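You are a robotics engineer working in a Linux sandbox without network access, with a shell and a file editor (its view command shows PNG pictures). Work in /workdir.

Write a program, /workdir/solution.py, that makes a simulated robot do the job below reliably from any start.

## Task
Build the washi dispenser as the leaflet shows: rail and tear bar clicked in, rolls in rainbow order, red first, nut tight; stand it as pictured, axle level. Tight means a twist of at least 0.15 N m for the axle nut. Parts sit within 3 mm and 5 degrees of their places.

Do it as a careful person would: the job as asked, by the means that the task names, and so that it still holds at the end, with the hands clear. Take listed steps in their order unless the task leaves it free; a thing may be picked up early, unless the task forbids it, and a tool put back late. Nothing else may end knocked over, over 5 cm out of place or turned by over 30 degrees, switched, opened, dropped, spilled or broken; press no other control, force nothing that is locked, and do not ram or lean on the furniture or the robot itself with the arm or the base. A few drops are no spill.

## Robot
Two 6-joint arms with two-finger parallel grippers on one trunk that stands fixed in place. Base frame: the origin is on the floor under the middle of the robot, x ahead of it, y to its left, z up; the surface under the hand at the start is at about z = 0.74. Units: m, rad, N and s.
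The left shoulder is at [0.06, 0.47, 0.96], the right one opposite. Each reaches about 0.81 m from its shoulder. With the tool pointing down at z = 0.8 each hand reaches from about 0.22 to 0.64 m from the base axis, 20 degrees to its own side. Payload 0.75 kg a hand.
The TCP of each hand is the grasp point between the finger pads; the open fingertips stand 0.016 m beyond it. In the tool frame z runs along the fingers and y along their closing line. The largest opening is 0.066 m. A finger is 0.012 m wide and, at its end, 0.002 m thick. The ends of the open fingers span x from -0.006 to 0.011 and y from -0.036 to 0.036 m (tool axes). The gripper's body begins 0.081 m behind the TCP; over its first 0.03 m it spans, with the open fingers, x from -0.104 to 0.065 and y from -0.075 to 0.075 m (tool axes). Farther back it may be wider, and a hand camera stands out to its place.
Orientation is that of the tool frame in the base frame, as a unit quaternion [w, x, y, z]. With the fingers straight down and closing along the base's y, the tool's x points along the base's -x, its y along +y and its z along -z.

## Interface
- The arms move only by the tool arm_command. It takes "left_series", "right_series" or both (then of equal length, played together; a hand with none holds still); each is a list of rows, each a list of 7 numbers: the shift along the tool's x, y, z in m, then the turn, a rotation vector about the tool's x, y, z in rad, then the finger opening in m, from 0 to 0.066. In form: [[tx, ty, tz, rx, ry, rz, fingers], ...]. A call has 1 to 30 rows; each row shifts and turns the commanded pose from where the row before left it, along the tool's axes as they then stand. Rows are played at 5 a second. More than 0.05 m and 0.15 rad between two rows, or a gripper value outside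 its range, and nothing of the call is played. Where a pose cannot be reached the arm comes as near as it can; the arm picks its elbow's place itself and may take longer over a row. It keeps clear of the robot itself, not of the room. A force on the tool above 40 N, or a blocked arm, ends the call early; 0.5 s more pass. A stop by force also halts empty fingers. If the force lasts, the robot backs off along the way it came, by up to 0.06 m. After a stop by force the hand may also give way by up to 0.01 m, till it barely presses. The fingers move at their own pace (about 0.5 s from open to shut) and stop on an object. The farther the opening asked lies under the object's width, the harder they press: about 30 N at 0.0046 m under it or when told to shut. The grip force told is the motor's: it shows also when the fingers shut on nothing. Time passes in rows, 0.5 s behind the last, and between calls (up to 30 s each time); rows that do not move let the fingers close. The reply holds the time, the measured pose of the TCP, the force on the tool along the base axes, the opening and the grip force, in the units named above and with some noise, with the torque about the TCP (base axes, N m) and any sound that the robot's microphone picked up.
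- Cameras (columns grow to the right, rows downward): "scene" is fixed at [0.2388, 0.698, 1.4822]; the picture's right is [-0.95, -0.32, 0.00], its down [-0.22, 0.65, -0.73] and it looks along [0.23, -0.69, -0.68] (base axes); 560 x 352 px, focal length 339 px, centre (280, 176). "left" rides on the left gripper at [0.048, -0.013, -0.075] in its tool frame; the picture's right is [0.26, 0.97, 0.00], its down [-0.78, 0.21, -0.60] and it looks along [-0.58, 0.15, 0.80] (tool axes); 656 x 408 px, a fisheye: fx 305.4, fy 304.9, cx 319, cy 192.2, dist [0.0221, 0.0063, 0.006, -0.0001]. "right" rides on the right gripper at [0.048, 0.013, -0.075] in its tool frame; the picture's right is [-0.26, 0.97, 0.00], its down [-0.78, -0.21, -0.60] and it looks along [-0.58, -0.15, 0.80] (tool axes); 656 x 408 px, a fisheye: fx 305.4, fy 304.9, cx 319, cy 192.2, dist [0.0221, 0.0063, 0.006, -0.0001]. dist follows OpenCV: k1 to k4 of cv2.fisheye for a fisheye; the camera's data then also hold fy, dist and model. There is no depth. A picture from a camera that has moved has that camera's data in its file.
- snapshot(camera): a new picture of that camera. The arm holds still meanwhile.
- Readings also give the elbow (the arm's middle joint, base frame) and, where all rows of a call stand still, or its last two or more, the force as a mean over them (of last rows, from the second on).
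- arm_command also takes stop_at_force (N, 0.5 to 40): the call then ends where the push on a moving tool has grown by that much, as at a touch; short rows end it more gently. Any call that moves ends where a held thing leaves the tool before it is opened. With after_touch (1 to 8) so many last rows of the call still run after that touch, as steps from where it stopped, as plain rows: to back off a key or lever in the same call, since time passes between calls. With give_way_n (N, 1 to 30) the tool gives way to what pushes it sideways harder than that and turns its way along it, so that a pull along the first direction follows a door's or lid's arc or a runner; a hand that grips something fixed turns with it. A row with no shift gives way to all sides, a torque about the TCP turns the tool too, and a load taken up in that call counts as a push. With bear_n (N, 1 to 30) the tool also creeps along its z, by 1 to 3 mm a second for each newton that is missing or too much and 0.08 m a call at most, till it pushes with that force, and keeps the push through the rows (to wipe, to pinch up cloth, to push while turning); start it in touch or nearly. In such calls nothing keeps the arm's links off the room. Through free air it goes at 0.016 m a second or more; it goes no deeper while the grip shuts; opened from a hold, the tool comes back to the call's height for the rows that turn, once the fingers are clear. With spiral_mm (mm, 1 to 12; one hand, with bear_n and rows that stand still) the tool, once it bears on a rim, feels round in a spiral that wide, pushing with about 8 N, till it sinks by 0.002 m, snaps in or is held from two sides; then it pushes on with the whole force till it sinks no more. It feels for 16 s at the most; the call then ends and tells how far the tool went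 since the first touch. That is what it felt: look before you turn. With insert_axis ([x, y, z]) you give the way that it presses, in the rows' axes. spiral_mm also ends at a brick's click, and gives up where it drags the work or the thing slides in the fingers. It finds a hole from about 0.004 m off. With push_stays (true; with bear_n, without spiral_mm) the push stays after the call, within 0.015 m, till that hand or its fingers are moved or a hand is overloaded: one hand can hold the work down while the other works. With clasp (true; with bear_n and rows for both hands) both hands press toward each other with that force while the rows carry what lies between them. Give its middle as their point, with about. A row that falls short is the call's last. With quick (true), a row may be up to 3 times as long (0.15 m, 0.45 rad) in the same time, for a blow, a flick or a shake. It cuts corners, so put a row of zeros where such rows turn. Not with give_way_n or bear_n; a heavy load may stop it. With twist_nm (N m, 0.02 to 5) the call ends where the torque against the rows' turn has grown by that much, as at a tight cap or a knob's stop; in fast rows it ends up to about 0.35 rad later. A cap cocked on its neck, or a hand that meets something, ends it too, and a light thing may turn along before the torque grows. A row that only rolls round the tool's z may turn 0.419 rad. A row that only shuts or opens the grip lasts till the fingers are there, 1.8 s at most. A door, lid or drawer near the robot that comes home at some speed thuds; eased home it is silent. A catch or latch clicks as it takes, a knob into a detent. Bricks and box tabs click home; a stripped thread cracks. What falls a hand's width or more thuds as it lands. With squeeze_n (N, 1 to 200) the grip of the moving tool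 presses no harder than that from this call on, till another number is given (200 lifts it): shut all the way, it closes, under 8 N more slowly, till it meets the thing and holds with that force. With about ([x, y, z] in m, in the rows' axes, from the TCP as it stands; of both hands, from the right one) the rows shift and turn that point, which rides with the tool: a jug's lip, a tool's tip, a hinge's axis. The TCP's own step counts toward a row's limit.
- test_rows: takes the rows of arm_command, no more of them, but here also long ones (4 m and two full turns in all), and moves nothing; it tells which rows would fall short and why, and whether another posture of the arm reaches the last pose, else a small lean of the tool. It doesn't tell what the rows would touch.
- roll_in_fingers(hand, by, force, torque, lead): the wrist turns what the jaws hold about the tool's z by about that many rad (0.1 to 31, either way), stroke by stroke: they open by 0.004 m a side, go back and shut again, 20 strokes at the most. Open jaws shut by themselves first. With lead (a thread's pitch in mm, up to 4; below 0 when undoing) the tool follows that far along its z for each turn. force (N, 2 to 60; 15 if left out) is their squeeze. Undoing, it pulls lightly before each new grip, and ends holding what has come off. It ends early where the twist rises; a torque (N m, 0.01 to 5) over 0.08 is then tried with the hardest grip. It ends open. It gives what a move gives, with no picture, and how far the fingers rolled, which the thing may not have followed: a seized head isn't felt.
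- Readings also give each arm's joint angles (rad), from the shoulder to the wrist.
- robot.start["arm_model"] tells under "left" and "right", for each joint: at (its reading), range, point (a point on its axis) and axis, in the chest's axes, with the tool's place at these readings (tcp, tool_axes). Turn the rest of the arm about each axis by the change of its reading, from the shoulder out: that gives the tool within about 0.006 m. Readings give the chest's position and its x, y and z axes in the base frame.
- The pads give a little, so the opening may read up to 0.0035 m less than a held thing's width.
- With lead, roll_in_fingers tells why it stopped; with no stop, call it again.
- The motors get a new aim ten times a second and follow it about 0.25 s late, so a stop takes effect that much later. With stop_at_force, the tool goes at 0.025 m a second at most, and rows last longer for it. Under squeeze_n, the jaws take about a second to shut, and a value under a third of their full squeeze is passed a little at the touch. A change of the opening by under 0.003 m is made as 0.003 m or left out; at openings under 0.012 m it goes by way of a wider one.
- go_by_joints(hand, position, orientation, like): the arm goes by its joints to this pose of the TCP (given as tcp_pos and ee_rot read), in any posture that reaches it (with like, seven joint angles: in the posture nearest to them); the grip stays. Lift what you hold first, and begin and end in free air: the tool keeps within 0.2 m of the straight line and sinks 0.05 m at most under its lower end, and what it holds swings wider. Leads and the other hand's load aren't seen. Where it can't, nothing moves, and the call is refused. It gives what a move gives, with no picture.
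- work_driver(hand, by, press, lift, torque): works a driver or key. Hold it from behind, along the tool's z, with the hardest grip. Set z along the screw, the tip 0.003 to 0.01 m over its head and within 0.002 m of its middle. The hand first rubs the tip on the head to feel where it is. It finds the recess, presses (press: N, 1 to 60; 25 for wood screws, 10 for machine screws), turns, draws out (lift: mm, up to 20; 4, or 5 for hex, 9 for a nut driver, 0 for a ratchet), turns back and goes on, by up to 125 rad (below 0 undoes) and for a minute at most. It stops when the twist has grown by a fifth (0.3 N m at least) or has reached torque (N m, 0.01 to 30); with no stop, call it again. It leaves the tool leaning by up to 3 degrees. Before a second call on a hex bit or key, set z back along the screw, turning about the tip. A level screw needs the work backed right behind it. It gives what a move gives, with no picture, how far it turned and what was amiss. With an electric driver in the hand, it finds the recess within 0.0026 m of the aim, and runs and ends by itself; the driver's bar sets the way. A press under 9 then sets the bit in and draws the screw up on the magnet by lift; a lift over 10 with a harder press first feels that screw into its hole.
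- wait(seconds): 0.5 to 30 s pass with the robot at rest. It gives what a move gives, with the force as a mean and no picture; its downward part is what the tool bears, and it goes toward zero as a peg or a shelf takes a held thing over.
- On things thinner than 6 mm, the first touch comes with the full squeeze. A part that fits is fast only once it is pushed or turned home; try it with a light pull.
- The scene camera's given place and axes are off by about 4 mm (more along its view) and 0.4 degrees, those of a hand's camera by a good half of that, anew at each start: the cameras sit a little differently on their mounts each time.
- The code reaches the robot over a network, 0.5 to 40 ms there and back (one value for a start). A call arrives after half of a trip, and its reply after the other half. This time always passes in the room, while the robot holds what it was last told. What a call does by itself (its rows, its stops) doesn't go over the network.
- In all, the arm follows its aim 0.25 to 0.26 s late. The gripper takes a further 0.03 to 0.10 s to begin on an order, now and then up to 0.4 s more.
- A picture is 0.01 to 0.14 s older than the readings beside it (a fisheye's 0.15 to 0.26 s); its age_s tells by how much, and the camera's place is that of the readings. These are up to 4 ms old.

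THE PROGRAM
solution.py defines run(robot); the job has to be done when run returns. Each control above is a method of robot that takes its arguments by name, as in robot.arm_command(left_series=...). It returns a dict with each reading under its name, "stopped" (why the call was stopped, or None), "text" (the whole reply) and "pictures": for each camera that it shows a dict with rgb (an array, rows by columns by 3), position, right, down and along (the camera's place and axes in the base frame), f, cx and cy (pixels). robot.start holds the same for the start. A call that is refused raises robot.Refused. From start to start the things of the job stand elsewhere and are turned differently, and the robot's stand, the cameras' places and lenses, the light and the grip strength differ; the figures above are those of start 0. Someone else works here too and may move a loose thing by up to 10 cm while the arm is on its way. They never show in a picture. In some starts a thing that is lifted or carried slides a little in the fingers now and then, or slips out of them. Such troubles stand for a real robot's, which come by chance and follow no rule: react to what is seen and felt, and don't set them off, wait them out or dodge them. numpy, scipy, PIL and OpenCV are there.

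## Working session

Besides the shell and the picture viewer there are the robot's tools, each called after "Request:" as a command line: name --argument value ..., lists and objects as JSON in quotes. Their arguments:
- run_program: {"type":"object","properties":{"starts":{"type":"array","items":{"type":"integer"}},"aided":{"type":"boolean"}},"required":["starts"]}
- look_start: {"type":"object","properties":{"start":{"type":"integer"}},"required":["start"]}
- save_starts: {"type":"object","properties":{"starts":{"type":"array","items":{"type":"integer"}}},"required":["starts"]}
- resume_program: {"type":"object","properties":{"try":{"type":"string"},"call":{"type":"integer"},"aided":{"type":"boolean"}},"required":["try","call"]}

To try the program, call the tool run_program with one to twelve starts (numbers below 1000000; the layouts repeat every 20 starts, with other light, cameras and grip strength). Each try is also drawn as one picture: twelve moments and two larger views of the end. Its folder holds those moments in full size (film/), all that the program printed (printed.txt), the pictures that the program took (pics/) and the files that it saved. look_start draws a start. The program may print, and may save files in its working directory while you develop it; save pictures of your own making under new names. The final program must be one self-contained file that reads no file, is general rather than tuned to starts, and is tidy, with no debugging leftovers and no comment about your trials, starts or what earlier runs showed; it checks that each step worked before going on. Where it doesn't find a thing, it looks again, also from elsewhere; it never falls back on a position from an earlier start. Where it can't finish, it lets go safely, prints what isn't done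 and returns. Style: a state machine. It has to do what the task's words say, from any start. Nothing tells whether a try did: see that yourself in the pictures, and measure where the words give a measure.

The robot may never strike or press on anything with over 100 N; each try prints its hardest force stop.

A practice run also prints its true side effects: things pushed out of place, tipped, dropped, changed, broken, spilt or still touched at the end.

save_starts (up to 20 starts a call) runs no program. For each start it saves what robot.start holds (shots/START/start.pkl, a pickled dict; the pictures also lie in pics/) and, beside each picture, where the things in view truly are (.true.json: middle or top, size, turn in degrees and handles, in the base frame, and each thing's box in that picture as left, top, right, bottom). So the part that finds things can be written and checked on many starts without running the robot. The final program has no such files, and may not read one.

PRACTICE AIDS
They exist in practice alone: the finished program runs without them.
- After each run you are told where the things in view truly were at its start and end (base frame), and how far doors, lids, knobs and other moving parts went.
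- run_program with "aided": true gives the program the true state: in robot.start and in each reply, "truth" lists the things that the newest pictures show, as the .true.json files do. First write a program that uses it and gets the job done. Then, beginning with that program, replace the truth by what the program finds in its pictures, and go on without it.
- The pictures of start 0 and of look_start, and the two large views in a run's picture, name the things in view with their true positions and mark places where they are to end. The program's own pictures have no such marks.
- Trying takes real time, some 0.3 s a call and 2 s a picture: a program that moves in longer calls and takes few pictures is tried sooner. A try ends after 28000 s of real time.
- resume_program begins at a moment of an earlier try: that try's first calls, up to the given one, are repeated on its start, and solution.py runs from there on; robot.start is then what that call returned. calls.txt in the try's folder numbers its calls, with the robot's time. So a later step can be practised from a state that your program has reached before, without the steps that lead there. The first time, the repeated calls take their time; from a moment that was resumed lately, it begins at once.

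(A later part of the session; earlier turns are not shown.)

View /workdir/view/a.png

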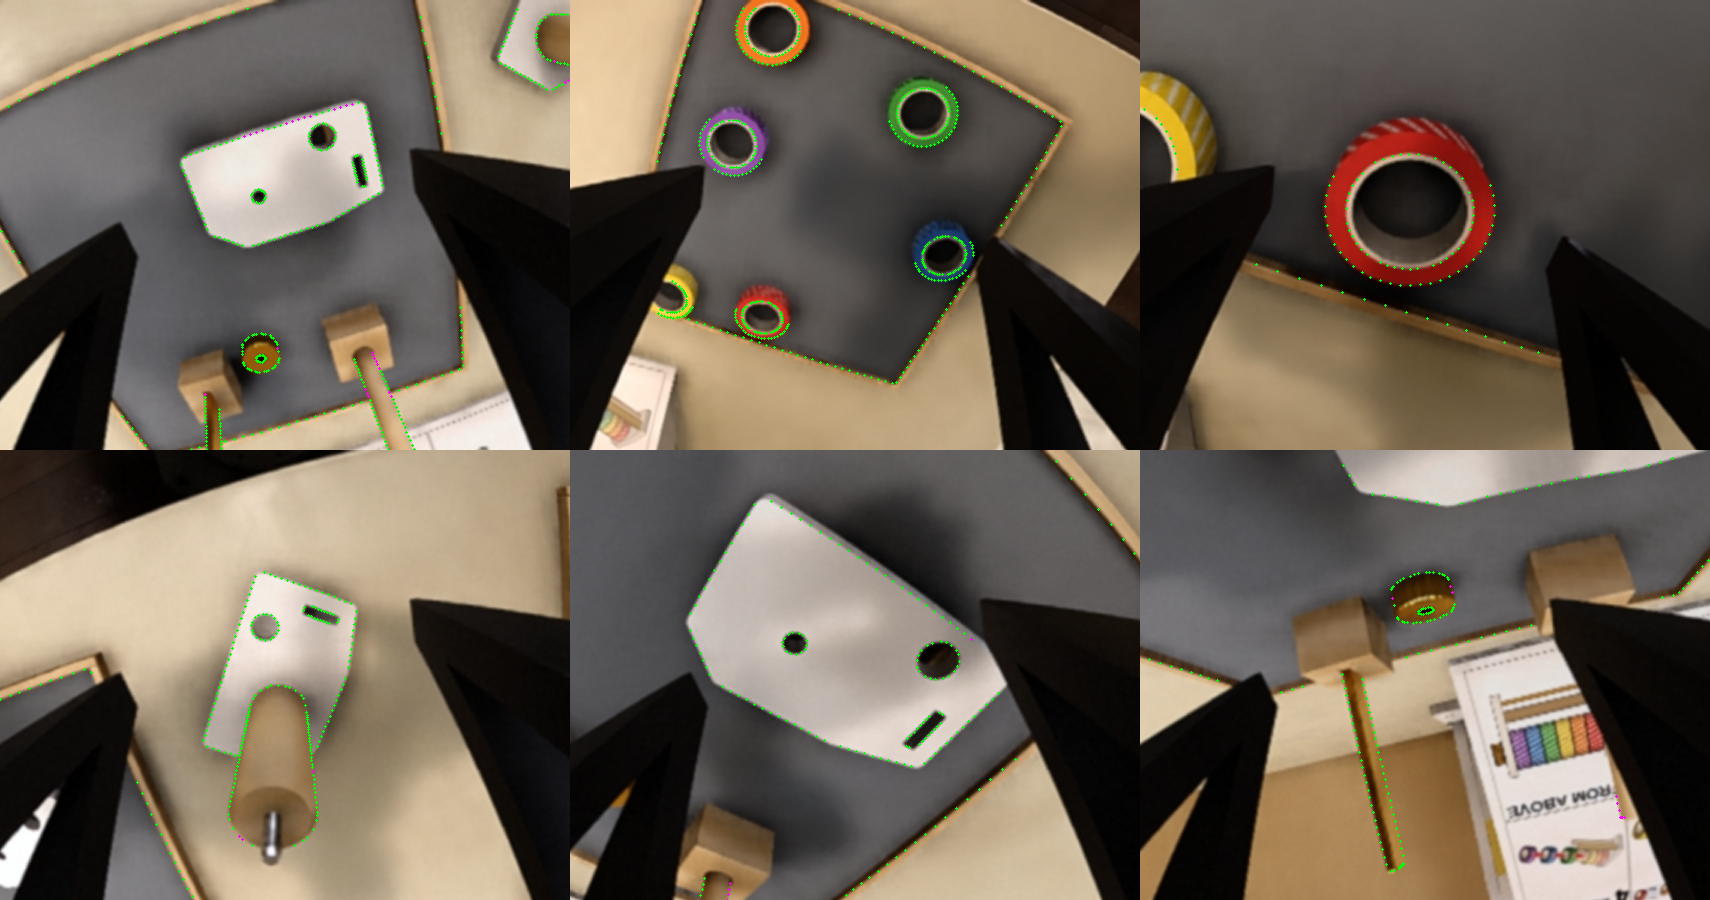

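```bash
cd /workdir && ls . src dev runs && cat build.py && cat src/00_head.py src/10_models.py
```

```text
.:
build.py
dev
pics
runs
shots
solution.py
src
start0
view

dev:
an1.py
an10.py
an2.py
an3.py
an4.py
an5.py
an6.py
an7.py
an8.py
an9.py
base0.py
kin.py
mont.py
poses1.pkl
poses13.pkl
poses7.pkl
sol.py
t1.py
tab.py
util.py
vis0.py

runs:
002_start1
003_start0
004_start16
005_start1
005_start13
005_start7
006_start13
007_start16
007_start36

src:
00_head.py
10_models.py
20_vision.py
import glob,sys
s=''.join(open(f).read() for f in sorted(glob.glob('/workdir/src/*.py'))).rstrip()+'\n'
open('/workdir/dev/sol.py','w').write(s)
for f in sys.argv[1:]: s+='\n\n'+open(f).read()
open('/workdir/solution.py','w').write(s)
"""Builds the washi tape dispenser with two soft arms and their hand cameras.

Models of the parts are fitted to the edges in each picture. One Kalman filter
turns these fits into the places of the parts, the offsets of the joints and
the seats of the cameras. A state machine goes through the leaflet's steps and
checks each of them before it goes on.
"""
import cv2
import numpy as np
from scipy.optimize import lsq_linear
from scipy.spatial import ConvexHull
from scipy.spatial.transform import Rotation

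MM = 0.001
DEG = np.pi / 180
X, Y, Z = np.eye(3)
TABLE = 0.74
MAT = TABLE + 6 * MM
OPEN = 0.066
SIDES = ("left", "right")


# --------------------------------------------------------------------- poses

def pose(shift=(0, 0, 0), turn=(0, 0, 0)):
    """A 4 x 4 pose from a position and a rotation vector."""
    result = np.eye(4)
    result[:3, :3] = cv2.Rodrigues(np.array(turn, float))[0]
    result[:3, 3] = shift
    return result


def turned(turn, about=(0, 0, 0)):
    """A rotation about a point."""
    return pose(about, turn) @ pose(-np.asarray(about, float))


def inverse(frame):
    result = np.eye(4)
    result[:3, :3] = frame[:3, :3].T
    result[:3, 3] = -frame[:3, :3].T @ frame[:3, 3]
    return result


def carry(frame, points):
    return np.asarray(points) @ frame[:3, :3].T + frame[:3, 3]


def turn_of(frame):
    return Rotation.from_matrix(frame[:3, :3]).as_rotvec()


def yaw_of(frame):
    return np.arctan2(frame[1, 0], frame[0, 0])


def lean_of(frame):
    return np.arccos(np.clip(frame[2, 2], -1, 1))


def wrap(angle):
    return (angle + np.pi) % (2 * np.pi) - np.pi


def length(vectors):
    return np.linalg.norm(vectors, axis=-1)


def unit(vectors):
    return vectors / (length(vectors)[..., None] + 1e-12)


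def heading(angle):
    return np.array([np.cos(angle), np.sin(angle), 0.0])


def adjoint(frame):
    """Takes a small motion (shift, turn) from a frame's axes to its parent's."""
    result = np.zeros((6, 6))
    result[:3, :3] = result[3:, 3:] = frame[:3, :3]
    result[:3, 3:] = np.cross(frame[:3, 3], frame[:3, :3].T).T
    return result


def spread(shift, turn, about=np.eye(4)):
    """The covariance of a pose that is this unsure (mm, degrees) in the frame `about`."""
    sigma = np.r_[np.broadcast_to(shift, 3) * MM, np.broadcast_to(turn, 3) * DEG]
    return adjoint(about) @ np.diag(sigma ** 2) @ adjoint(about).T


# ---------------------------------------------------------------- kinematics

class Chain:
    """The six joints of an arm, which turn about z, y, y, z, y, z."""

    AXES = (Z, Y, Y, Z, Y, Z)
    UPPER_ARM, FOREARM, HAND = np.array([0.0595, 0, 0.3]), 0.3, 0.2
    LINKS = (0 * Z, UPPER_ARM, FOREARM * Z, 0 * Z, 0 * Z, HAND * Z)
    LOW = np.array([-3.05, -1.81, 0.30, -3.05, -1.83, -3.05])
    HIGH = np.array([3.05, 1.22, 3.10, 3.05, 2.19, 3.05])

    def __init__(self, shoulder):
        self.shoulder = np.array(shoulder)

    def forward(self, joints):
        """The tool's pose, and the motion that each joint gives it."""
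        frame, screws = pose(self.shoulder), []
        for angle, axis, link in zip(joints, self.AXES, self.LINKS):
            along = frame[:3, :3] @ axis
            screws.append(np.r_[np.cross(frame[:3, 3], along), along])
            frame = frame @ pose(turn=angle * axis) @ pose(link)
        return frame, np.array(screws).T

    def solve(self, tool):
        """The joints for a pose, elbow up; the arm is straight where it is too far."""
        wrist = tool[:3, 3] - self.HAND * tool[:3, 2] - self.shoulder
        upper = length(self.UPPER_ARM)
        crank = np.arctan2(self.UPPER_ARM[0], self.UPPER_ARM[2])
        cosine = (wrist @ wrist - upper ** 2 - self.FOREARM ** 2) / (2 * upper * self.FOREARM)
        bend = np.arccos(np.clip(cosine, -1, 1))
        swing = np.arctan2(wrist[1], wrist[0])
        lift = (np.arctan2(length(wrist[:2]), wrist[2]) - crank
                - np.arctan2(self.FOREARM * np.sin(bend), upper + self.FOREARM * np.cos(bend)))
        rest = inverse(pose(turn=swing * Z) @ pose(turn=(lift + bend + crank) * Y)) @ tool
        return np.array([swing, lift, bend + crank, np.arctan2(rest[1, 2], rest[0, 2]),
                         lean_of(rest), np.arctan2(rest[2, 1], -rest[2, 0])])

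    def margin(self, joints):
        """How far the joints are from their ends and from a straight wrist."""
        return min(np.min(joints - self.LOW), np.min(self.HIGH - joints), joints[4] - 0.15)


# -------------------------------------------------------------------- models

# How the colour changes from just outside an edge to just inside it.
WHITE = (0.0, 0.0, 1.0)
HOLE = (-0.33, -0.33, -0.33)
TRAY_INSIDE = (-1.0, 0.0, 0.3)
BLACK = (-0.5, -0.5, 0.0)
WARM = (0.0, 0.0, 0.0)              # wood or brass, before anything less warm

TAPES = {"red": (0.9, -0.55, -0.35), "orange": (0.8, -0.1, -0.7), "yellow": (0.5, 0.4, -0.9),
         "green": (-0.7, 1.0, -0.3), "blue": (-0.8, 0.0, 0.8), "purple": (0.2, -1.0, 0.8)}
RAINBOW = tuple(TAPES)

# The dispenser's frame: z along the axle, from the outer face of its plate.
PLATE = np.array([(-62, -31), (30, -31), (30, 11), (14, 25), (-30, 25), (-62, 17)]) * MM
PLATE_THICK = 9 * MM
RAIL_AT = np.array([-37.95, -19.45, 0]) * MM
BAR_AT = np.array([-51.95, 3, 0]) * MM
SOCKET_FLOOR, AXLE_TOP, STUD_TOP = 2 * MM, 101 * MM, 121 * MM
ROD_LENGTH, ROLL_WIDTH, NUT_HEIGHT = 108 * MM, 15 * MM, 11 * MM
TRAY_SIZE = np.array([260, 280]) * MM

# The middle between the finger tips, in the tool's frame.
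TIPS = np.array([4.2, -0.7, 16]) * MM


def circle(radius, centre=(0, 0, 0), corners=48):
    angles = np.arange(corners) * 2 * np.pi / corners
    return radius * MM * np.c_[np.cos(angles), np.sin(angles)] + np.asarray(centre)[:2]


def box(width, depth, centre=(0, 0, 0)):
    signs = np.array([(-1, -1), (1, -1), (1, 1), (-1, 1)])
    return signs * [width * MM / 2, depth * MM / 2] + np.asarray(centre)[:2]


def edge_rows(points, along, outward, colour):
    """Edge samples, a row each: point, direction, way out of the thing, colour step."""
    return np.hstack([np.broadcast_to(part, np.shape(points)) for part in (points, along, outward, colour)])


class Mark:
    """A convex outline drawn on a face that looks along z."""

    planes = None

    def __init__(self, outline, height, colour, step=2.5):
        self.top, self.colour, self.step = height, colour, step * MM
        self.corners = np.c_[outline, np.zeros(len(outline))]
        sides = np.roll(self.corners, -1, axis=0) - self.corners
        self.along = unit(sides)
        self.outward = np.cross(self.along, Z)
        if len(outline) > 8:
            count = int(np.clip(length(sides).sum() / self.step, 12, len(outline)))
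            samples = [(i * len(outline) // count, 0.5) for i in range(count)]
        else:
            samples = []
            for i, size in enumerate(length(sides)):
                inset = min(3 * MM / size, 0.35)
                shares = np.linspace(inset, 1 - inset, max(2, int(size / self.step)))
                samples += [(i, share) for share in shares]
        self.side, share = map(np.array, zip(*samples))
        self.points = self.corners[self.side] + share[:, None] * sides[self.side]

    def ring(self, height):
        return edge_rows(self.points + height * Z, self.along[self.side], self.outward[self.side], self.colour)

    def edges(self, eye):
        rows = self.ring(self.top)
        return rows[unit(eye - rows[:, :3])[:, 2] > 0.2]


class Slab(Mark):
    """A prism that hides what is behind it and shows the outline of its top."""

    def __init__(self, outline, bottom, top, colour, step=2.5):
        super().__init__(outline, top, colour, step)
        self.bottom = bottom
        walls = np.c_[self.outward, -np.sum(self.outward * self.corners, axis=1) - 1.5 * MM]
        self.planes = np.vstack([walls[::max(1, len(walls) // 12)], [0, 0, 1, -top], [0, 0, -1, bottom]])


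class Post(Slab):
    """A prism that shows its silhouette; `ends` are the heights at which that closes."""

    def __init__(self, outline, bottom, top, colour, ends=(None, None), step=1.5):
        super().__init__(outline, bottom, top, colour, step)
        self.ends = ends

    def edges(self, eye):
        rows = [np.zeros((0, 12))]
        if self.colour is None:
            return rows[0]
        facing = np.sum((eye - self.corners) * self.outward, axis=1) > 0
        heights = np.arange(self.bottom + 3 * MM, self.top - 2 * MM, 3 * MM)
        for i in np.flatnonzero(facing != np.roll(facing, 1)):
            rows.append(edge_rows(self.corners[i] + heights[:, None] * Z, Z,
                                  self.outward[i] + self.outward[i - 1], self.colour))
        for height, end_seen in zip(self.ends, (eye[2] < self.bottom, eye[2] > self.top)):
            if height is not None:
                rows.append(self.ring(height)[facing[self.side] != end_seen])
        return np.vstack(rows)


class Lid(Mark):
    """The outline of a top, but only where no side face lies behind it in the picture."""

    def edges(self, eye):
        rows = super().edges(eye)
        return rows[np.sum(unit(eye - rows[:, :3]) * rows[:, 6:9], axis=1) < 0.03]


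class Hull:
    """A convex lump that only hides things."""

    def __init__(self, points, margin=1.5):
        self.planes = ConvexHull(points).equations - [0, 0, 0, margin * MM]

    def edges(self, eye):
        return np.zeros((0, 12))


class Finger(Hull):
    """A finger on the tool's +y or -y side, with the edges that its own camera sees."""

    def __init__(self, sign, opening):
        self.sign = sign
        tip = [(-0.72, 0, 16), (9.2, 0, 16), (9.18, 1.92, 16), (-0.72, 1.92, 16)]
        root = [(-21.37, 5.83, -40), (20.5, 5.83, -40), (20.31, 26.38, -40), (-21, 26, -40)]
        self.corners = self.place(tip + root, sign, opening)
        super().__init__(self.corners)

    @staticmethod
    def place(points, sign, opening):
        return (np.array(points) * MM + opening / 2 * Y) * [1, sign, 1] + TIPS[1] * Y

    def edges(self, eye):
        lines = [(0, 4, np.linspace(0.08, 0.92, 14), -X - self.sign * Y), (0, 1, np.linspace(0.25, 0.75, 5), Z)]
        if eye[1] * self.sign > 0:
            lines.append((2, 6, np.linspace(0.05, 0.7, 14), X + self.sign * Y))
        rows = []
        for first, last, shares, outward in lines:
            line = self.corners[last] - self.corners[first]
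            rows.append(edge_rows(self.corners[first] + shares[:, None] * line, unit(line), outward, BLACK))
        return np.vstack(rows)


def gripper_model(opening):
    knuckle = [(x, y, z) for y in (6, 30) for x, z in ((-22, -38), (21, -38), (31, -50), (-32, -80), (29, -80))]
    return ([Finger(sign, opening) for sign in (-1, 1)]
            + [Hull(Finger.place(knuckle, sign, opening)) for sign in (-1, 1)])


def plate_model(play):
    return [Slab(PLATE, 0, PLATE_THICK, WHITE, step=3),
            Mark(circle(6 + play, RAIL_AT), PLATE_THICK, HOLE, step=2),
            Mark(box(4 + 2 * play, 16 + 2 * play, BAR_AT), PLATE_THICK, HOLE, step=2)]


def roll_model(colour):
    return [Post(circle(22), 0, ROLL_WIDTH, None), Lid(circle(22), ROLL_WIDTH, colour),
            Mark(circle(16.5), ROLL_WIDTH, 0.1 - np.array(colour))]


TRAY_RIM = Mark(box(*(TRAY_SIZE / MM - 10)), 11 * MM, TRAY_INSIDE, step=7)
MODELS = {
    "tape tray": [TRAY_RIM],
    "parts tray": [TRAY_RIM, Post(box(36, 36, (-0.05, 0.07)), 6 * MM, 31 * MM, None),
                   Post(box(30, 36, (0.05, 0.07)), 6 * MM, 31 * MM, None)],
    "axle": plate_model(0.25) + [Post(circle(14), PLATE_THICK, AXLE_TOP, WARM, (PLATE_THICK, 99.5 * MM), 3),
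                                 Post(circle(3), AXLE_TOP, STUD_TOP, None)],
    "foot rail": [Post(circle(6), 0, ROD_LENGTH, WARM, (0.5 * MM, ROD_LENGTH - 0.5 * MM))],
    "tear bar": [Post(box(4, 16), 0, ROD_LENGTH, WARM, (0, ROD_LENGTH))],
    "end plate": plate_model(0.5) + [Mark(circle(3.5), PLATE_THICK, HOLE, step=1.5)],
    "nut": [Post(circle(11.7), 0, NUT_HEIGHT, WARM, (0, NUT_HEIGHT), 2), Mark(circle(3), NUT_HEIGHT, HOLE, step=1)],
    **{name: roll_model(colour) for name, colour in TAPES.items()},
}
```

```bash
cd /workdir && cat src/20_vision.py && cat dev/util.py && cat dev/t1.py
```

```text
# -------------------------------------------------------------------- vision

class Picture:
    """A picture of a hand's fisheye camera."""

    def __init__(self, side, data):
        self.side = side
        self.image = cv2.GaussianBlur(np.asarray(data["rgb"], np.float32), (0, 0), 0.7)
        self.focal = np.array([data["f"], data["fy"]])
        self.centre = np.array([data["cx"], data["cy"]])
        self.lens = np.r_[np.asarray(data["dist"])[::-1], 1.0]
        self.size = np.array(self.image.shape[1::-1])

    def project(self, points):
        """The pixels of points that are given in the camera's frame."""
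        radius = length(points[..., :2]) + 1e-12
        angle = np.arctan2(radius, points[..., 2])
        scale = angle * np.polyval(self.lens, angle ** 2) / radius
        return points[..., :2] * scale[..., None] * self.focal + self.centre

    def shows(self, pixels):
        return (np.all((pixels > 4) & (pixels < self.size - 5), axis=-1)
                & (length((pixels - self.centre) / self.focal) < 1.02))

    def colours(self, pixels):
        return cv2.remap(self.image, pixels.astype(np.float32), None, cv2.INTER_LINEAR,
                         borderMode=cv2.BORDER_REPLICATE)

    def steps(self, pixels, normals, colours, reach):
        """The three best colour steps across each edge sample: offset, height and brighter side."""
        offsets = np.arange(-reach - 3, reach + 3.1, 0.5)
        line = pixels[:, None] + offsets[:, None] * normals[:, None]
        sideways = (normals[:, ::-1] * [1, -1])[:, None]
        profile = sum(self.colours(line + k * sideways) for k in (-1, 0, 1)) / 3
        change = profile[:, 3:-7] - profile[:, 7:-3]
        height = np.einsum("ijk,ik->ij", change, colours)
        warmer = warmth(profile[:, :-10]) - warmth(profile[:, 10:])
        warm = ~colours.any(axis=1)
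        height[warm] = 0.7 * length(change[warm])
        before, here, after = height[:, :-2], height[:, 1:-1], height[:, 2:]
        peaks = here * ((here >= before) & (here > after) & (here > 4))
        peaks[warm] *= np.clip(warmer[warm, 1:-1] / 0.1 - 0.3, 0, 1)
        best = np.arange(len(pixels))[:, None], np.argsort(-peaks, axis=1)[:, :3]
        bend = np.minimum(before[best] - 2 * here[best] + after[best], -1e-6)
        place = offsets[6:-6][best[1]] + np.clip(0.25 * (before[best] - after[best]) / bend, -0.5, 0.5)
        return place, peaks[best], np.tanh(change[:, 1:-1].mean(axis=2)[best] / 20)


def warmth(colours):
    return np.log((colours[..., 0] + 15) / (colours[..., 2] + 15))


def hidden(points, planes):
    """Which points have a convex solid between them and the origin."""
    at_point = points @ planes[:, :3].T + planes[:, 3]
    at_eye = planes[:, 3]
    crossing = at_point / (at_point - at_eye + 1e-12)
    enter = np.max(np.where(at_point > 0, crossing, 0.004), axis=1)
    leave = np.min(np.where(at_eye > 0, crossing, 1.0), axis=1)
    return (enter < leave) & ~np.any((at_point > 0) & (at_eye > 0), axis=1)


class Fit:
    """Fits a model to the edges of a picture, starting from an unsure pose in the camera's frame.

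    Afterwards `change` and `covariance` tell the pose, `count` how many edge samples were in
    view and `support` what share of them was found.
    """

    BLOOM = 0.25    # px by which bright things may look larger than they are

    def __init__(self, picture, model, start, covariance, solids, reach):
        self.picture, self.model, self.start, self.solids = picture, model, start, solids
        self.prior = covariance + 1e-12 * np.eye(6)
        self.change, self.covariance, self.support = np.zeros(6), self.prior, 0.0
        self.sample()
        if self.count < 10:
            return
        unsure = np.sqrt(np.max(np.sum(self.slopes @ self.prior * self.slopes, axis=1)))
        reach = int(np.clip(3 * unsure + 1, 3, reach))
        while reach > 3 and self.count >= 10:
            self.guess(reach)
            reach //= 3
        for width in (1.5, 1.0, 0.6):
            if self.count >= 10:
                self.refine(width)
        if self.count < 10:
            self.support = 0.0

    @property
    def surprise(self):
        return np.sqrt(self.change @ np.linalg.solve(self.prior, self.change))

    def sample(self):
        """Projects the edges in view and works out how the pose moves them."""
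        frame = self.start @ pose(self.change[:3], self.change[3:])
        eye = inverse(frame)[:3, 3]
        parts = [part.edges(eye) for part in self.model]
        owner = np.repeat([id(part) for part in self.model], [len(rows) for rows in parts])
        rows = np.vstack(parts)
        points = carry(frame, rows[:, :3])
        seen = self.picture.shows(self.picture.project(points))
        for part, planes in self.solids:
            seen[seen] = ~hidden(points[seen], planes) | (owner[seen] == id(part))
        rows, points = rows[seen], points[seen]
        self.count, self.colours = len(rows), rows[:, 9:]
        self.pixels = self.picture.project(points)
        lens = np.stack([self.picture.project(points + 1e-5 * axis) - self.pixels
                         for axis in frame[:3, :3].T], axis=2) / 1e-5
        normals = unit(np.einsum("ijk,ik->ij", lens, rows[:, 3:6]))[:, ::-1] * [1, -1]
        slopes = np.einsum("ij,ijk->ik", normals, lens)
        sign = np.sign(np.sum(slopes * rows[:, 6:9], axis=1))[:, None]
        self.normals = normals * sign
        self.slopes = np.c_[slopes, np.cross(rows[:, :3], slopes)] * sign

    def guess(self, reach, trials=300):
        """Tries random sets of matches that agree with each other, and keeps the best pose."""
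        place, height, _ = self.picture.steps(self.pixels, self.normals, self.colours, reach)
        place = place + (self.slopes @ self.change)[:, None]
        worth = height / (height + 15)
        if not worth.any():
            return
        chance, every = np.random.default_rng(0), np.arange(trials)
        change, covariance = np.zeros((trials, 6)), np.tile(self.prior, (trials, 1, 1))
        for _ in range(14):
            i = chance.choice(self.count, trials, p=worth[:, 0].astype(float) / worth[:, 0].sum(dtype=float))
            gain = np.einsum("tij,tj->ti", covariance, self.slopes[i])
            variance = np.sum(gain * self.slopes[i], axis=1) + 0.4
            miss = place[i] - np.sum(self.slopes[i] * change, axis=1)[:, None]
            odds = worth[i] * (miss ** 2 < 9 * variance[:, None]) * chance.uniform(0.3, 1, (trials, 3))
            weight = odds.any(axis=1) / variance
            change += gain * (weight * miss[every, odds.argmax(axis=1)])[:, None]
            covariance -= np.einsum("ti,tj,t->tij", gain, gain, weight)
        change[0] = self.change
        miss = place - (change @ self.slopes.T)[:, :, None]
        score = np.max(worth / (1 + miss ** 2), axis=2).sum(axis=1)
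        score -= 0.2 * np.sum(change * np.linalg.solve(self.prior, change.T).T, axis=1)
        self.change = change[score.argmax()]
        self.sample()

    def refine(self, width):
        """Robust least squares on the nearest colour steps."""
        place, height, brighter = self.picture.steps(self.pixels, self.normals, self.colours, 3)
        best = np.arange(self.count), np.argmax(np.sqrt(height) / (1 + (place / 2 / width) ** 2), axis=1)
        place, height = place[best] + self.slopes @ self.change, height[best]
        slopes = np.c_[self.slopes, brighter[best]]
        prior = np.zeros((7, 7))
        prior[:6, :6], prior[6, 6] = np.linalg.inv(self.prior), self.BLOOM ** -2
        trust = height ** 2 / (0.5 * height ** 2 + 40)
        state = np.r_[self.change, 0]
        for _ in range(4):
            weight = trust / (1 + ((place - slopes @ state) / width) ** 2 / 2) ** 2
            covariance = np.linalg.inv(prior + slopes.T @ (slopes * weight[:, None]))
            state = covariance @ slopes.T @ (weight * place)
        self.found = (np.abs(place - slopes @ state) < 1.0) & (height > 4)
        self.change, self.covariance, self.support = state[:6], covariance[:6, :6], self.found.mean()
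        self.sample()


class World:
    """A Kalman filter over the arms' errors and the poses of the things.

    The state of an arm: joint offsets, sag, the seat of its camera, and the play of its hand,
    which is new after each move. A thing stands in the room or rides on a hand or another thing.
    """

    OFFSET, SAG, SEAT, PLAY = (np.arange(6) + 6 * i for i in range(4))
    ARM_SIGMA = np.r_[np.array([1, 0.7, 0.8, 3, 3, 3]) * DEG, 0, 0.015, 0.015, 0.03, 0.03, 0,
                      [2.5 * MM] * 3, [0.25 * DEG] * 3, [0.3 * MM] * 3, [0.1 * DEG] * 3]

    def __init__(self, start):
        self.slots = {name: np.arange(24) + 24 * i for i, name in enumerate(SIDES)}
        self.slots.update({name: np.arange(6) + 48 + 6 * i for i, name in enumerate(MODELS)})
        self.state = np.zeros(48 + 6 * len(MODELS))
        self.covariance = np.diag(np.r_[self.ARM_SIGMA, self.ARM_SIGMA, np.zeros(6 * len(MODELS))] ** 2)
        self.parents, self.anchors = {}, {}
        self.chains, self.mounts, self.joints, self.openings = {}, {}, {}, {}
        for side in SIDES:
            self.chains[side] = Chain(np.add(start["chest position"], start["arm_model"][side]["point"][1]))
            camera, mount = start["pictures"][side], np.eye(4)
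            mount[:3] = np.transpose([camera[key] for key in ("right", "down", "along", "position")])
            mount = inverse(self.tool_reading(start, side)) @ mount
            self.mounts[side] = pose(mount[:3, 3], turn_of(mount))
            self.joints[side] = np.zeros(6)
        self.read(start)

    @staticmethod
    def tool_reading(reply, side):
        quaternion = np.roll(reply[side + "_ee_rot"], -1)
        return pose(reply[side + "_tcp_pos"], Rotation.from_quat(quaternion).as_rotvec())

    def read(self, reply):
        """Takes in the motors' readings."""
        for side in SIDES:
            joints = self.chains[side].solve(self.tool_reading(reply, side))
            kept = np.exp(-0.1 - length(joints - self.joints[side]) / 0.5)
            play = self.slots[side][self.PLAY]
            self.state[play] *= kept
            self.covariance[play] *= kept
            self.covariance[:, play] *= kept
            self.covariance[play, play] += (1 - kept ** 2) * self.ARM_SIGMA[self.PLAY] ** 2
            self.joints[side], self.openings[side] = joints, reply[side + "_gripper_width"]

    def hand(self, side, joints):
        """The true pose of a tool at these readings, its joints' motions, and the levers of its weight."""
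        own, chain = self.state[self.slots[side]], self.chains[side]
        tool, screws = chain.forward(joints)
        levers = -(screws[:3].T + np.cross(screws[3:].T, carry(tool, -0.11 * Z)))[:, 2]
        tool, screws = chain.forward(joints + own[self.OFFSET] + own[self.SAG] * levers)
        return tool @ pose(*own[self.PLAY].reshape(2, 3)), screws, levers

    def joints_for(self, side, tool):
        """The readings at which a tool truly has this pose."""
        chain = self.chains[side]
        joints = chain.solve(tool)
        for _ in range(3):
            joints = joints + wrap(chain.solve(tool) - chain.solve(self.hand(side, joints)[0]))
        return joints

    def trace(self, name):
        """The pose of a hand or a thing, and how it moves with the filter's state."""
        slopes = np.zeros((6, len(self.state)))
        if name is None:
            return np.eye(4), slopes
        slots = self.slots[name]
        if name in SIDES:
            frame, screws, levers = self.hand(name, self.joints[name])
            slopes[:, slots[self.OFFSET]], slopes[:, slots[self.SAG]] = screws, screws * levers
            slopes[:, slots[self.PLAY]] = adjoint(frame)
            return frame, slopes
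        return self.trace_on(self.parents[name], self.anchors[name], slots)

    def trace_on(self, parent, anchor, slots):
        frame, slopes = self.trace(parent)
        frame = frame @ anchor @ pose(*self.state[slots].reshape(2, 3))
        slopes[:, slots] = adjoint(frame)
        return frame, slopes

    def camera(self, side):
        return self.trace_on(side, self.mounts[side], self.slots[side][self.SEAT])

    def where(self, name, within=None):
        return inverse(self.trace(within)[0]) @ self.trace(name)[0]

    def doubt(self, name, within=None):
        """The standard deviations of a thing's pose, along and about its own axes."""
        frame, slopes = self.trace(name)
        slopes = adjoint(inverse(frame)) @ (slopes - self.trace(within)[1])
        return np.sqrt(np.diag(slopes @ self.covariance @ slopes.T))

    def put(self, name, frame, covariance, parent=None):
        """Starts a thing anew at a pose in its parent's frame."""
        slots = self.slots[name]
        self.parents[name], self.anchors[name] = parent, frame
        self.state[slots] = self.covariance[slots] = self.covariance[:, slots] = 0
        self.loosen(name, covariance)

    def loosen(self, name, covariance):
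        self.covariance[np.ix_(self.slots[name], self.slots[name])] += covariance

    def forget(self, name):
        self.anchors.pop(name, None)

    def knows(self, name):
        return name in self.anchors

    def solids(self, side, models):
        """All that can hide something from a camera, as planes in its frame."""
        into_camera, result = inverse(self.camera(side)[0]), []
        for name in (*SIDES, *self.anchors):
            back = inverse(into_camera @ self.where(name))
            result += [(part, part.planes @ back) for part in models[name] if part.planes is not None]
        return result

    def models(self):
        return {**MODELS, **{side: gripper_model(self.openings[side]) for side in SIDES}}

    def fit(self, picture, name, reach=12):
        """Fits a thing to a picture without believing the result yet."""
        (camera, camera_slopes), (frame, slopes) = self.camera(picture.side), self.trace(name)
        slopes, models = adjoint(inverse(frame)) @ (slopes - camera_slopes), self.models()
        fit = Fit(picture, models[name], inverse(camera) @ frame, slopes @ self.covariance @ slopes.T,
                  self.solids(picture.side, models), reach)
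        return fit, slopes

    def see(self, picture, name, reach=12, support=0.6, count=20):
        """Learns from a picture where a thing is. False if it does not show where it is expected."""
        fit, slopes = self.fit(picture, name, reach)
        if fit.count < count or fit.support < support or fit.surprise > 6:
            return False
        gain = np.linalg.solve(fit.prior, slopes @ self.covariance).T
        self.state += gain @ fit.change
        self.covariance -= gain @ (fit.prior - fit.covariance) @ gain.T
        self.covariance = (self.covariance + self.covariance.T) / 2
        for thing in self.anchors:
            self.anchors[thing] = self.anchors[thing] @ pose(*self.state[self.slots[thing]].reshape(2, 3))
            self.state[self.slots[thing]] = 0
        return True


import sys,pickle,json,time,glob
sys.path.insert(0,'/workdir/dev')
from sol import *
np.set_printoptions(precision=3,suppress=True,linewidth=200)
NAMES={'dispenser axle':'axle','dispenser parts tray':'parts tray','axle nut':'nut',**{c+' striped washi roll':c for c in RAINBOW}}
def truth(things):
    out={}
    for t in things:
        n=NAMES.get(t['name'],t['name'])
        if n not in MODELS: continue
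        T=pose([*t['centre'][:2],t['foot_top_z'][0]],t['yaw']*DEG*Z)
        out[n]=T@pose([.016,.003,0]) if n in('axle','end plate') else T
    return out
def start_truth(s):
    return truth([t for c in('scene','left','right') for t in json.load(open(f'/workdir/shots/{s}/pics/000_{c}.true.json'))['things']])
def overlay(pic,fits,s=2,box=None,text=None):
    im=cv2.resize(np.clip(pic.image,0,255).astype(np.uint8),None,fx=s,fy=s,interpolation=cv2.INTER_CUBIC)
    for f in fits:
        ok=getattr(f,'found',None)
        for i,u in enumerate(f.pixels):
            c=(0,255,0) if ok is not None and len(ok)==len(f.pixels) and ok[i] else (255,0,255)
            cv2.circle(im,(int((u[0]+.5)*s),int((u[1]+.5)*s)),1 if s>1 else 0,c,-1)
    if box: im=np.ascontiguousarray(im[int(box[1]*s):int(box[3]*s),int(box[0]*s):int(box[2]*s)])
    if text: cv2.putText(im,text,(4,im.shape[0]-8),0,.5,(255,255,255),1)
    return im
def sheet(ims,name='a',cols=3):
    ims=list(ims)
    while len(ims)%cols: ims.append(ims[0]*0)
    cv2.imwrite(f'/workdir/view/{name}.png',np.vstack([np.hstack(ims[i:i+cols]) for i in range(0,len(ims),cols)])[...,::-1])
from util import *
from an1 import mk
for mode in('tcp','cam'):
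  for s in (1,13):
    D=pickle.load(open(f'runs/005_start{s}/pics.pkl','rb'));T=truth(D['T'].values());st=pickle.load(open(f'shots/{s}/start.pkl','rb'))
    W=World(st);ims=[];sur=[]
    for side in SIDES: print(W.see(Picture(side,st['pictures'][side]),side,30),W.state[W.slots[side]][12:15]*1000)
    for n in T: W.put(n,T[n],spread([3,3,.2],[.05,.05,2]) if n not in('foot rail','tear bar') else spread([2,2,.2],2))
    t0=time.time();stat={}
    for i in [*range(17,41),*range(41,62),*range(17)]:
        p=D['pics'][i];side=p['side'];A=mk(side)
        o=dict([l[2] for l in D['log'][side] if np.allclose(A.q(l[2]),p['q'])][0])
        if mode=='cam':
            c=np.eye(4);c[:3]=np.transpose([p['pic'][k] for k in('right','down','along','position')]);t=c@inverse(W.mounts[side])
            o[side+'_tcp_pos']=t[:3,3];o[side+'_ee_rot']=np.roll(Rotation.from_matrix(t[:3,:3]).as_quat(),1)
        W.read(o);pic=Picture(side,p['pic']);fits=[]
        for n in (['parts tray','end plate','axle','nut','foot rail','tear bar'] if side=='right' else ['tape tray',*RAINBOW,'axle']):
            f,_=W.fit(pic,n,40 if 'tray' in n else 12);fits.append(f);W.see(pic,n,40 if 'tray' in n else 12)
            if f.count>=20: stat.setdefault(n,[]).append((f.support,f.surprise))
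        if i in(3,11,21,16,45,61): ims.append(overlay(pic,fits,1.5,(130,0,510,300)))
    print(mode,s,time.time()-t0,{n:(len(v),*np.round(np.r_[np.min(v,0)[0],np.median(v,0)],2).tolist()) for n,v in stat.items()})
    for side in SIDES: x=W.state[W.slots[side]];print(side,x[:6]/DEG,x[6:12],x[12:15]*1000,x[15:18]/DEG)
    print({n:np.round((W.where(n)[:3,3]-T[n][:3,3])*1000,1).tolist() for n in T})
sheet(ims)
```

```bash
cd /workdir && cat dev/base0.py && cat shots/0/pics/000_scene.true.json | python3 -c "
import json,sys
d=json.load(sys.stdin)
print([k for k in d])
for t in d['things']: print(t)
" | cut -c1-420; ls runs/007_start16 runs/007_start16/film | head -40
```

```text
import numpy as np, pickle, time
from scipy.spatial.transform import Rotation as Rot
np.set_printoptions(precision=4,suppress=True,linewidth=200)
def q2R(q): return Rot.from_quat([q[1],q[2],q[3],q[0]]).as_matrix()
DOWN=np.array([[-1,0,0],[0,1,0],[0,0,-1.]])
def Rv(v): return Rot.from_rotvec(v).as_matrix()
def Rz(a): return Rv([0,0,a])
def Ry(a): return Rv([0,a,0])
def Rx(a): return Rv([a,0,0])
def rv(R): return Rot.from_matrix(R).as_rotvec()
LO=np.array([-3.05,-1.81,0.25,-3.05,-1.83,-3.05]);HI=np.array([3.05,1.22,3.1,3.05,2.19,3.05])
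class Arm:
    def __init__(s,robot,side):
        s.r=robot;s.side=side;s.last=robot.start;s.sg=1 if side=='right' else -1
        s.sh=np.array([0.06,-0.47*s.sg,0.96])
        s.p=np.array(s.last[side+'_tcp_pos']);s.R=q2R(s.last[side+'_ee_rot']);s.g=0.066;s.log=[]
    def q(s,o=None):
        q=np.array((o or s.last)[s.side+'_joint angles'])[[0,1,3,4,5,6]]
        return q*[s.sg,1,1,s.sg,1,s.sg]
    def fk(s,q):
        R=Rz(q[0])@Ry(q[1]);p=s.sh+R@[0.0595,0,0.3];R=R@Ry(q[2]);p=p+R@[0,0,0.3]
        R=R@Rz(q[3])@Ry(q[4])@Rz(q[5]);return p+R@[0,0,0.2],R
    def ik(s,p,R):
        w=p-0.2*R[:,2]-s.sh;a1=np.arctan2(w[1],w[0]);r=np.hypot(w[0],w[1]);d=np.hypot(r,w[2])
        l1=np.hypot(0.0595,0.3);o=np.arctan2(0.0595,0.3)
        c=(d*d-l1*l1-0.09)/(0.6*l1)
        if abs(c)>1: return None
        e=np.arccos(c);a2=np.arctan2(r,w[2])-np.arctan2(0.3*np.sin(e),l1+0.3*c)-o;a3=e+o
        W=(Rz(a1)@Ry(a2+a3)).T@R
        q=np.array([a1,a2,a3,np.arctan2(W[1,2],W[0,2]),np.arccos(W[2,2]),np.arctan2(W[2,1],-W[2,0])])
        return q if np.all(q>LO) and np.all(q<HI) else None
    def rows(s,p,R,step=0.03):
        v=rv(s.R.T@R)
        n=max(1,int(np.ceil(np.linalg.norm(p-s.p)/step)),int(np.ceil(np.linalg.norm(v)/0.14)))
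        rows=[];Rc=s.R.copy();d=(p-s.p)/n
        for i in range(n):
            rows.append([*map(float,Rc.T@d),*map(float,v/n),s.g]);Rc=Rc@Rv(v/n)
        s.p=p;s.R=R
        return rows
    def play(s,rows,**kw):
        o=s.r.arm_command(**{s.side+'_series':rows},**kw);s.last=o
        s.log.append((s.p.copy(),s.R.copy(),{k:v for k,v in o.items() if k not in('pictures','truth')}))
        extra=[l for l in o['text'].split('\n') if not l.startswith(('left_','right_','clock','chest','left joints','right joints'))]
        if extra or o['stopped']: print('  !!',extra,o['stopped'])
        return o
    def move(s,p,R,g=None,still=2,step=0.03,**kw):
        if g is not None: s.g=g
        p=np.array(p,float)
        if s.ik(p,R) is None: print('unreachable',p); return None
        rows=s.rows(p,R,step)+[[0,0,0,0,0,0,s.g]]*still
        while len(rows)>30: s.play(rows[:25]); rows=rows[25:]
        return s.play(rows,**kw)
['time_s', 'things']
{'name': 'dispenser axle', 'centre': [0.535, -0.073, 0.8], 'size': [0.092, 0.056, 0.121], 'yaw': -170.0, 'tilt': 0, 'foot_top_z': [0.74, 0.861], 'box': [252, 141, 282, 178]}
{'name': 'red striped washi roll', 'centre': [0.493, 0.269, 0.753], 'size': [0.044, 0.044, 0.015], 'yaw': 5.0, 'tilt': 0, 'foot_top_z': [0.746, 0.761], 'box': [228, 247, 246, 266]}
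{'name': 'orange striped washi roll', 'centre': [0.427, 0.307, 0.753], 'size': [0.044, 0.044, 0.015], 'yaw': -69.0, 'tilt': 0, 'foot_top_z': [0.746, 0.761], 'box': [247, 267, 266, 287]}
{'name': 'yellow striped washi roll', 'centre': [0.558, 0.22, 0.753], 'size': [0.044, 0.044, 0.015], 'yaw': 90.0, 'tilt': 0, 'foot_top_z': [0.746, 0.761], 'box': [214, 227, 231, 244]}
{'name': 'green striped washi roll', 'centre': [0.618, 0.31, 0.753], 'size': [0.044, 0.044, 0.015], 'yaw': 14.0, 'tilt': 0, 'foot_top_z': [0.746, 0.761], 'box': [176, 247, 195, 265]}
{'name': 'blue striped washi roll', 'centre': [0.481, 0.396, 0.753], 'size': [0.044, 0.044, 0.015], 'yaw': -123.0, 'tilt': 0, 'foot_top_z': [0.746, 0.761], 'box': [209, 293, 230, 315]}
{'name': 'purple striped washi roll', 'centre': [0.427, 0.206, 0.753], 'size': [0.044, 0.044, 0.015], 'yaw': 68.0, 'tilt': 0, 'foot_top_z': [0.746, 0.761], 'box': [262, 235, 279, 252]}
{'name': 'end plate', 'centre': [0.45, -0.227, 0.762], 'size': [0.092, 0.056, 0.009], 'yaw': -90.0, 'tilt': 0, 'foot_top_z': [0.758, 0.767], 'box': [296, 134, 311, 153]}
{'name': 'tear bar', 'centre': [0.57, -0.311, 0.8], 'size': [0.004, 0.016, 0.108], 'yaw': -90.0, 'tilt': 1, 'foot_top_z': [0.746, 0.854], 'box': [278, 104, 283, 122]}
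{'name': 'foot rail', 'centre': [0.57, -0.213, 0.8], 'size': [0.012, 0.012, 0.108], 'yaw': -90.0, 'tilt': 0, 'foot_top_z': [0.746, 0.854], 'box': [269, 116, 273, 138]}
{'name': 'axle nut', 'centre': [0.476, -0.334, 0.751], 'size': [0.024, 0.024, 0.011], 'yaw': -134.0, 'tilt': 0, 'foot_top_z': [0.746, 0.757], 'box': [303, 124, 309, 130]}
{'name': 'dispenser parts tray', 'centre': [0.5, -0.263, 0.755], 'size': [0.26, 0.28, 0.031], 'yaw': -90.0, 'tilt': 0, 'foot_top_z': [0.74, 0.771], 'box': [245, 112, 329, 170]}
{'name': 'tape tray', 'centre': [0.507, 0.298, 0.745], 'size': [0.26, 0.28, 0.011], 'yaw': -90.0, 'tilt': 0, 'foot_top_z': [0.74, 0.751], 'box': [149, 214, 296, 336]}
runs/007_start16:
calls.txt
film
film.png
pics
pics.pkl
printed.txt
solution.py

runs/007_start16/film:
00_0s.png
01_7s.png
02_12s.png
03_17s.png
04_24s.png
05_30s.png
06_30s.png
07_35s.png
08_42s.png
09_48s.png
10_53s.png
11_54s.png
```

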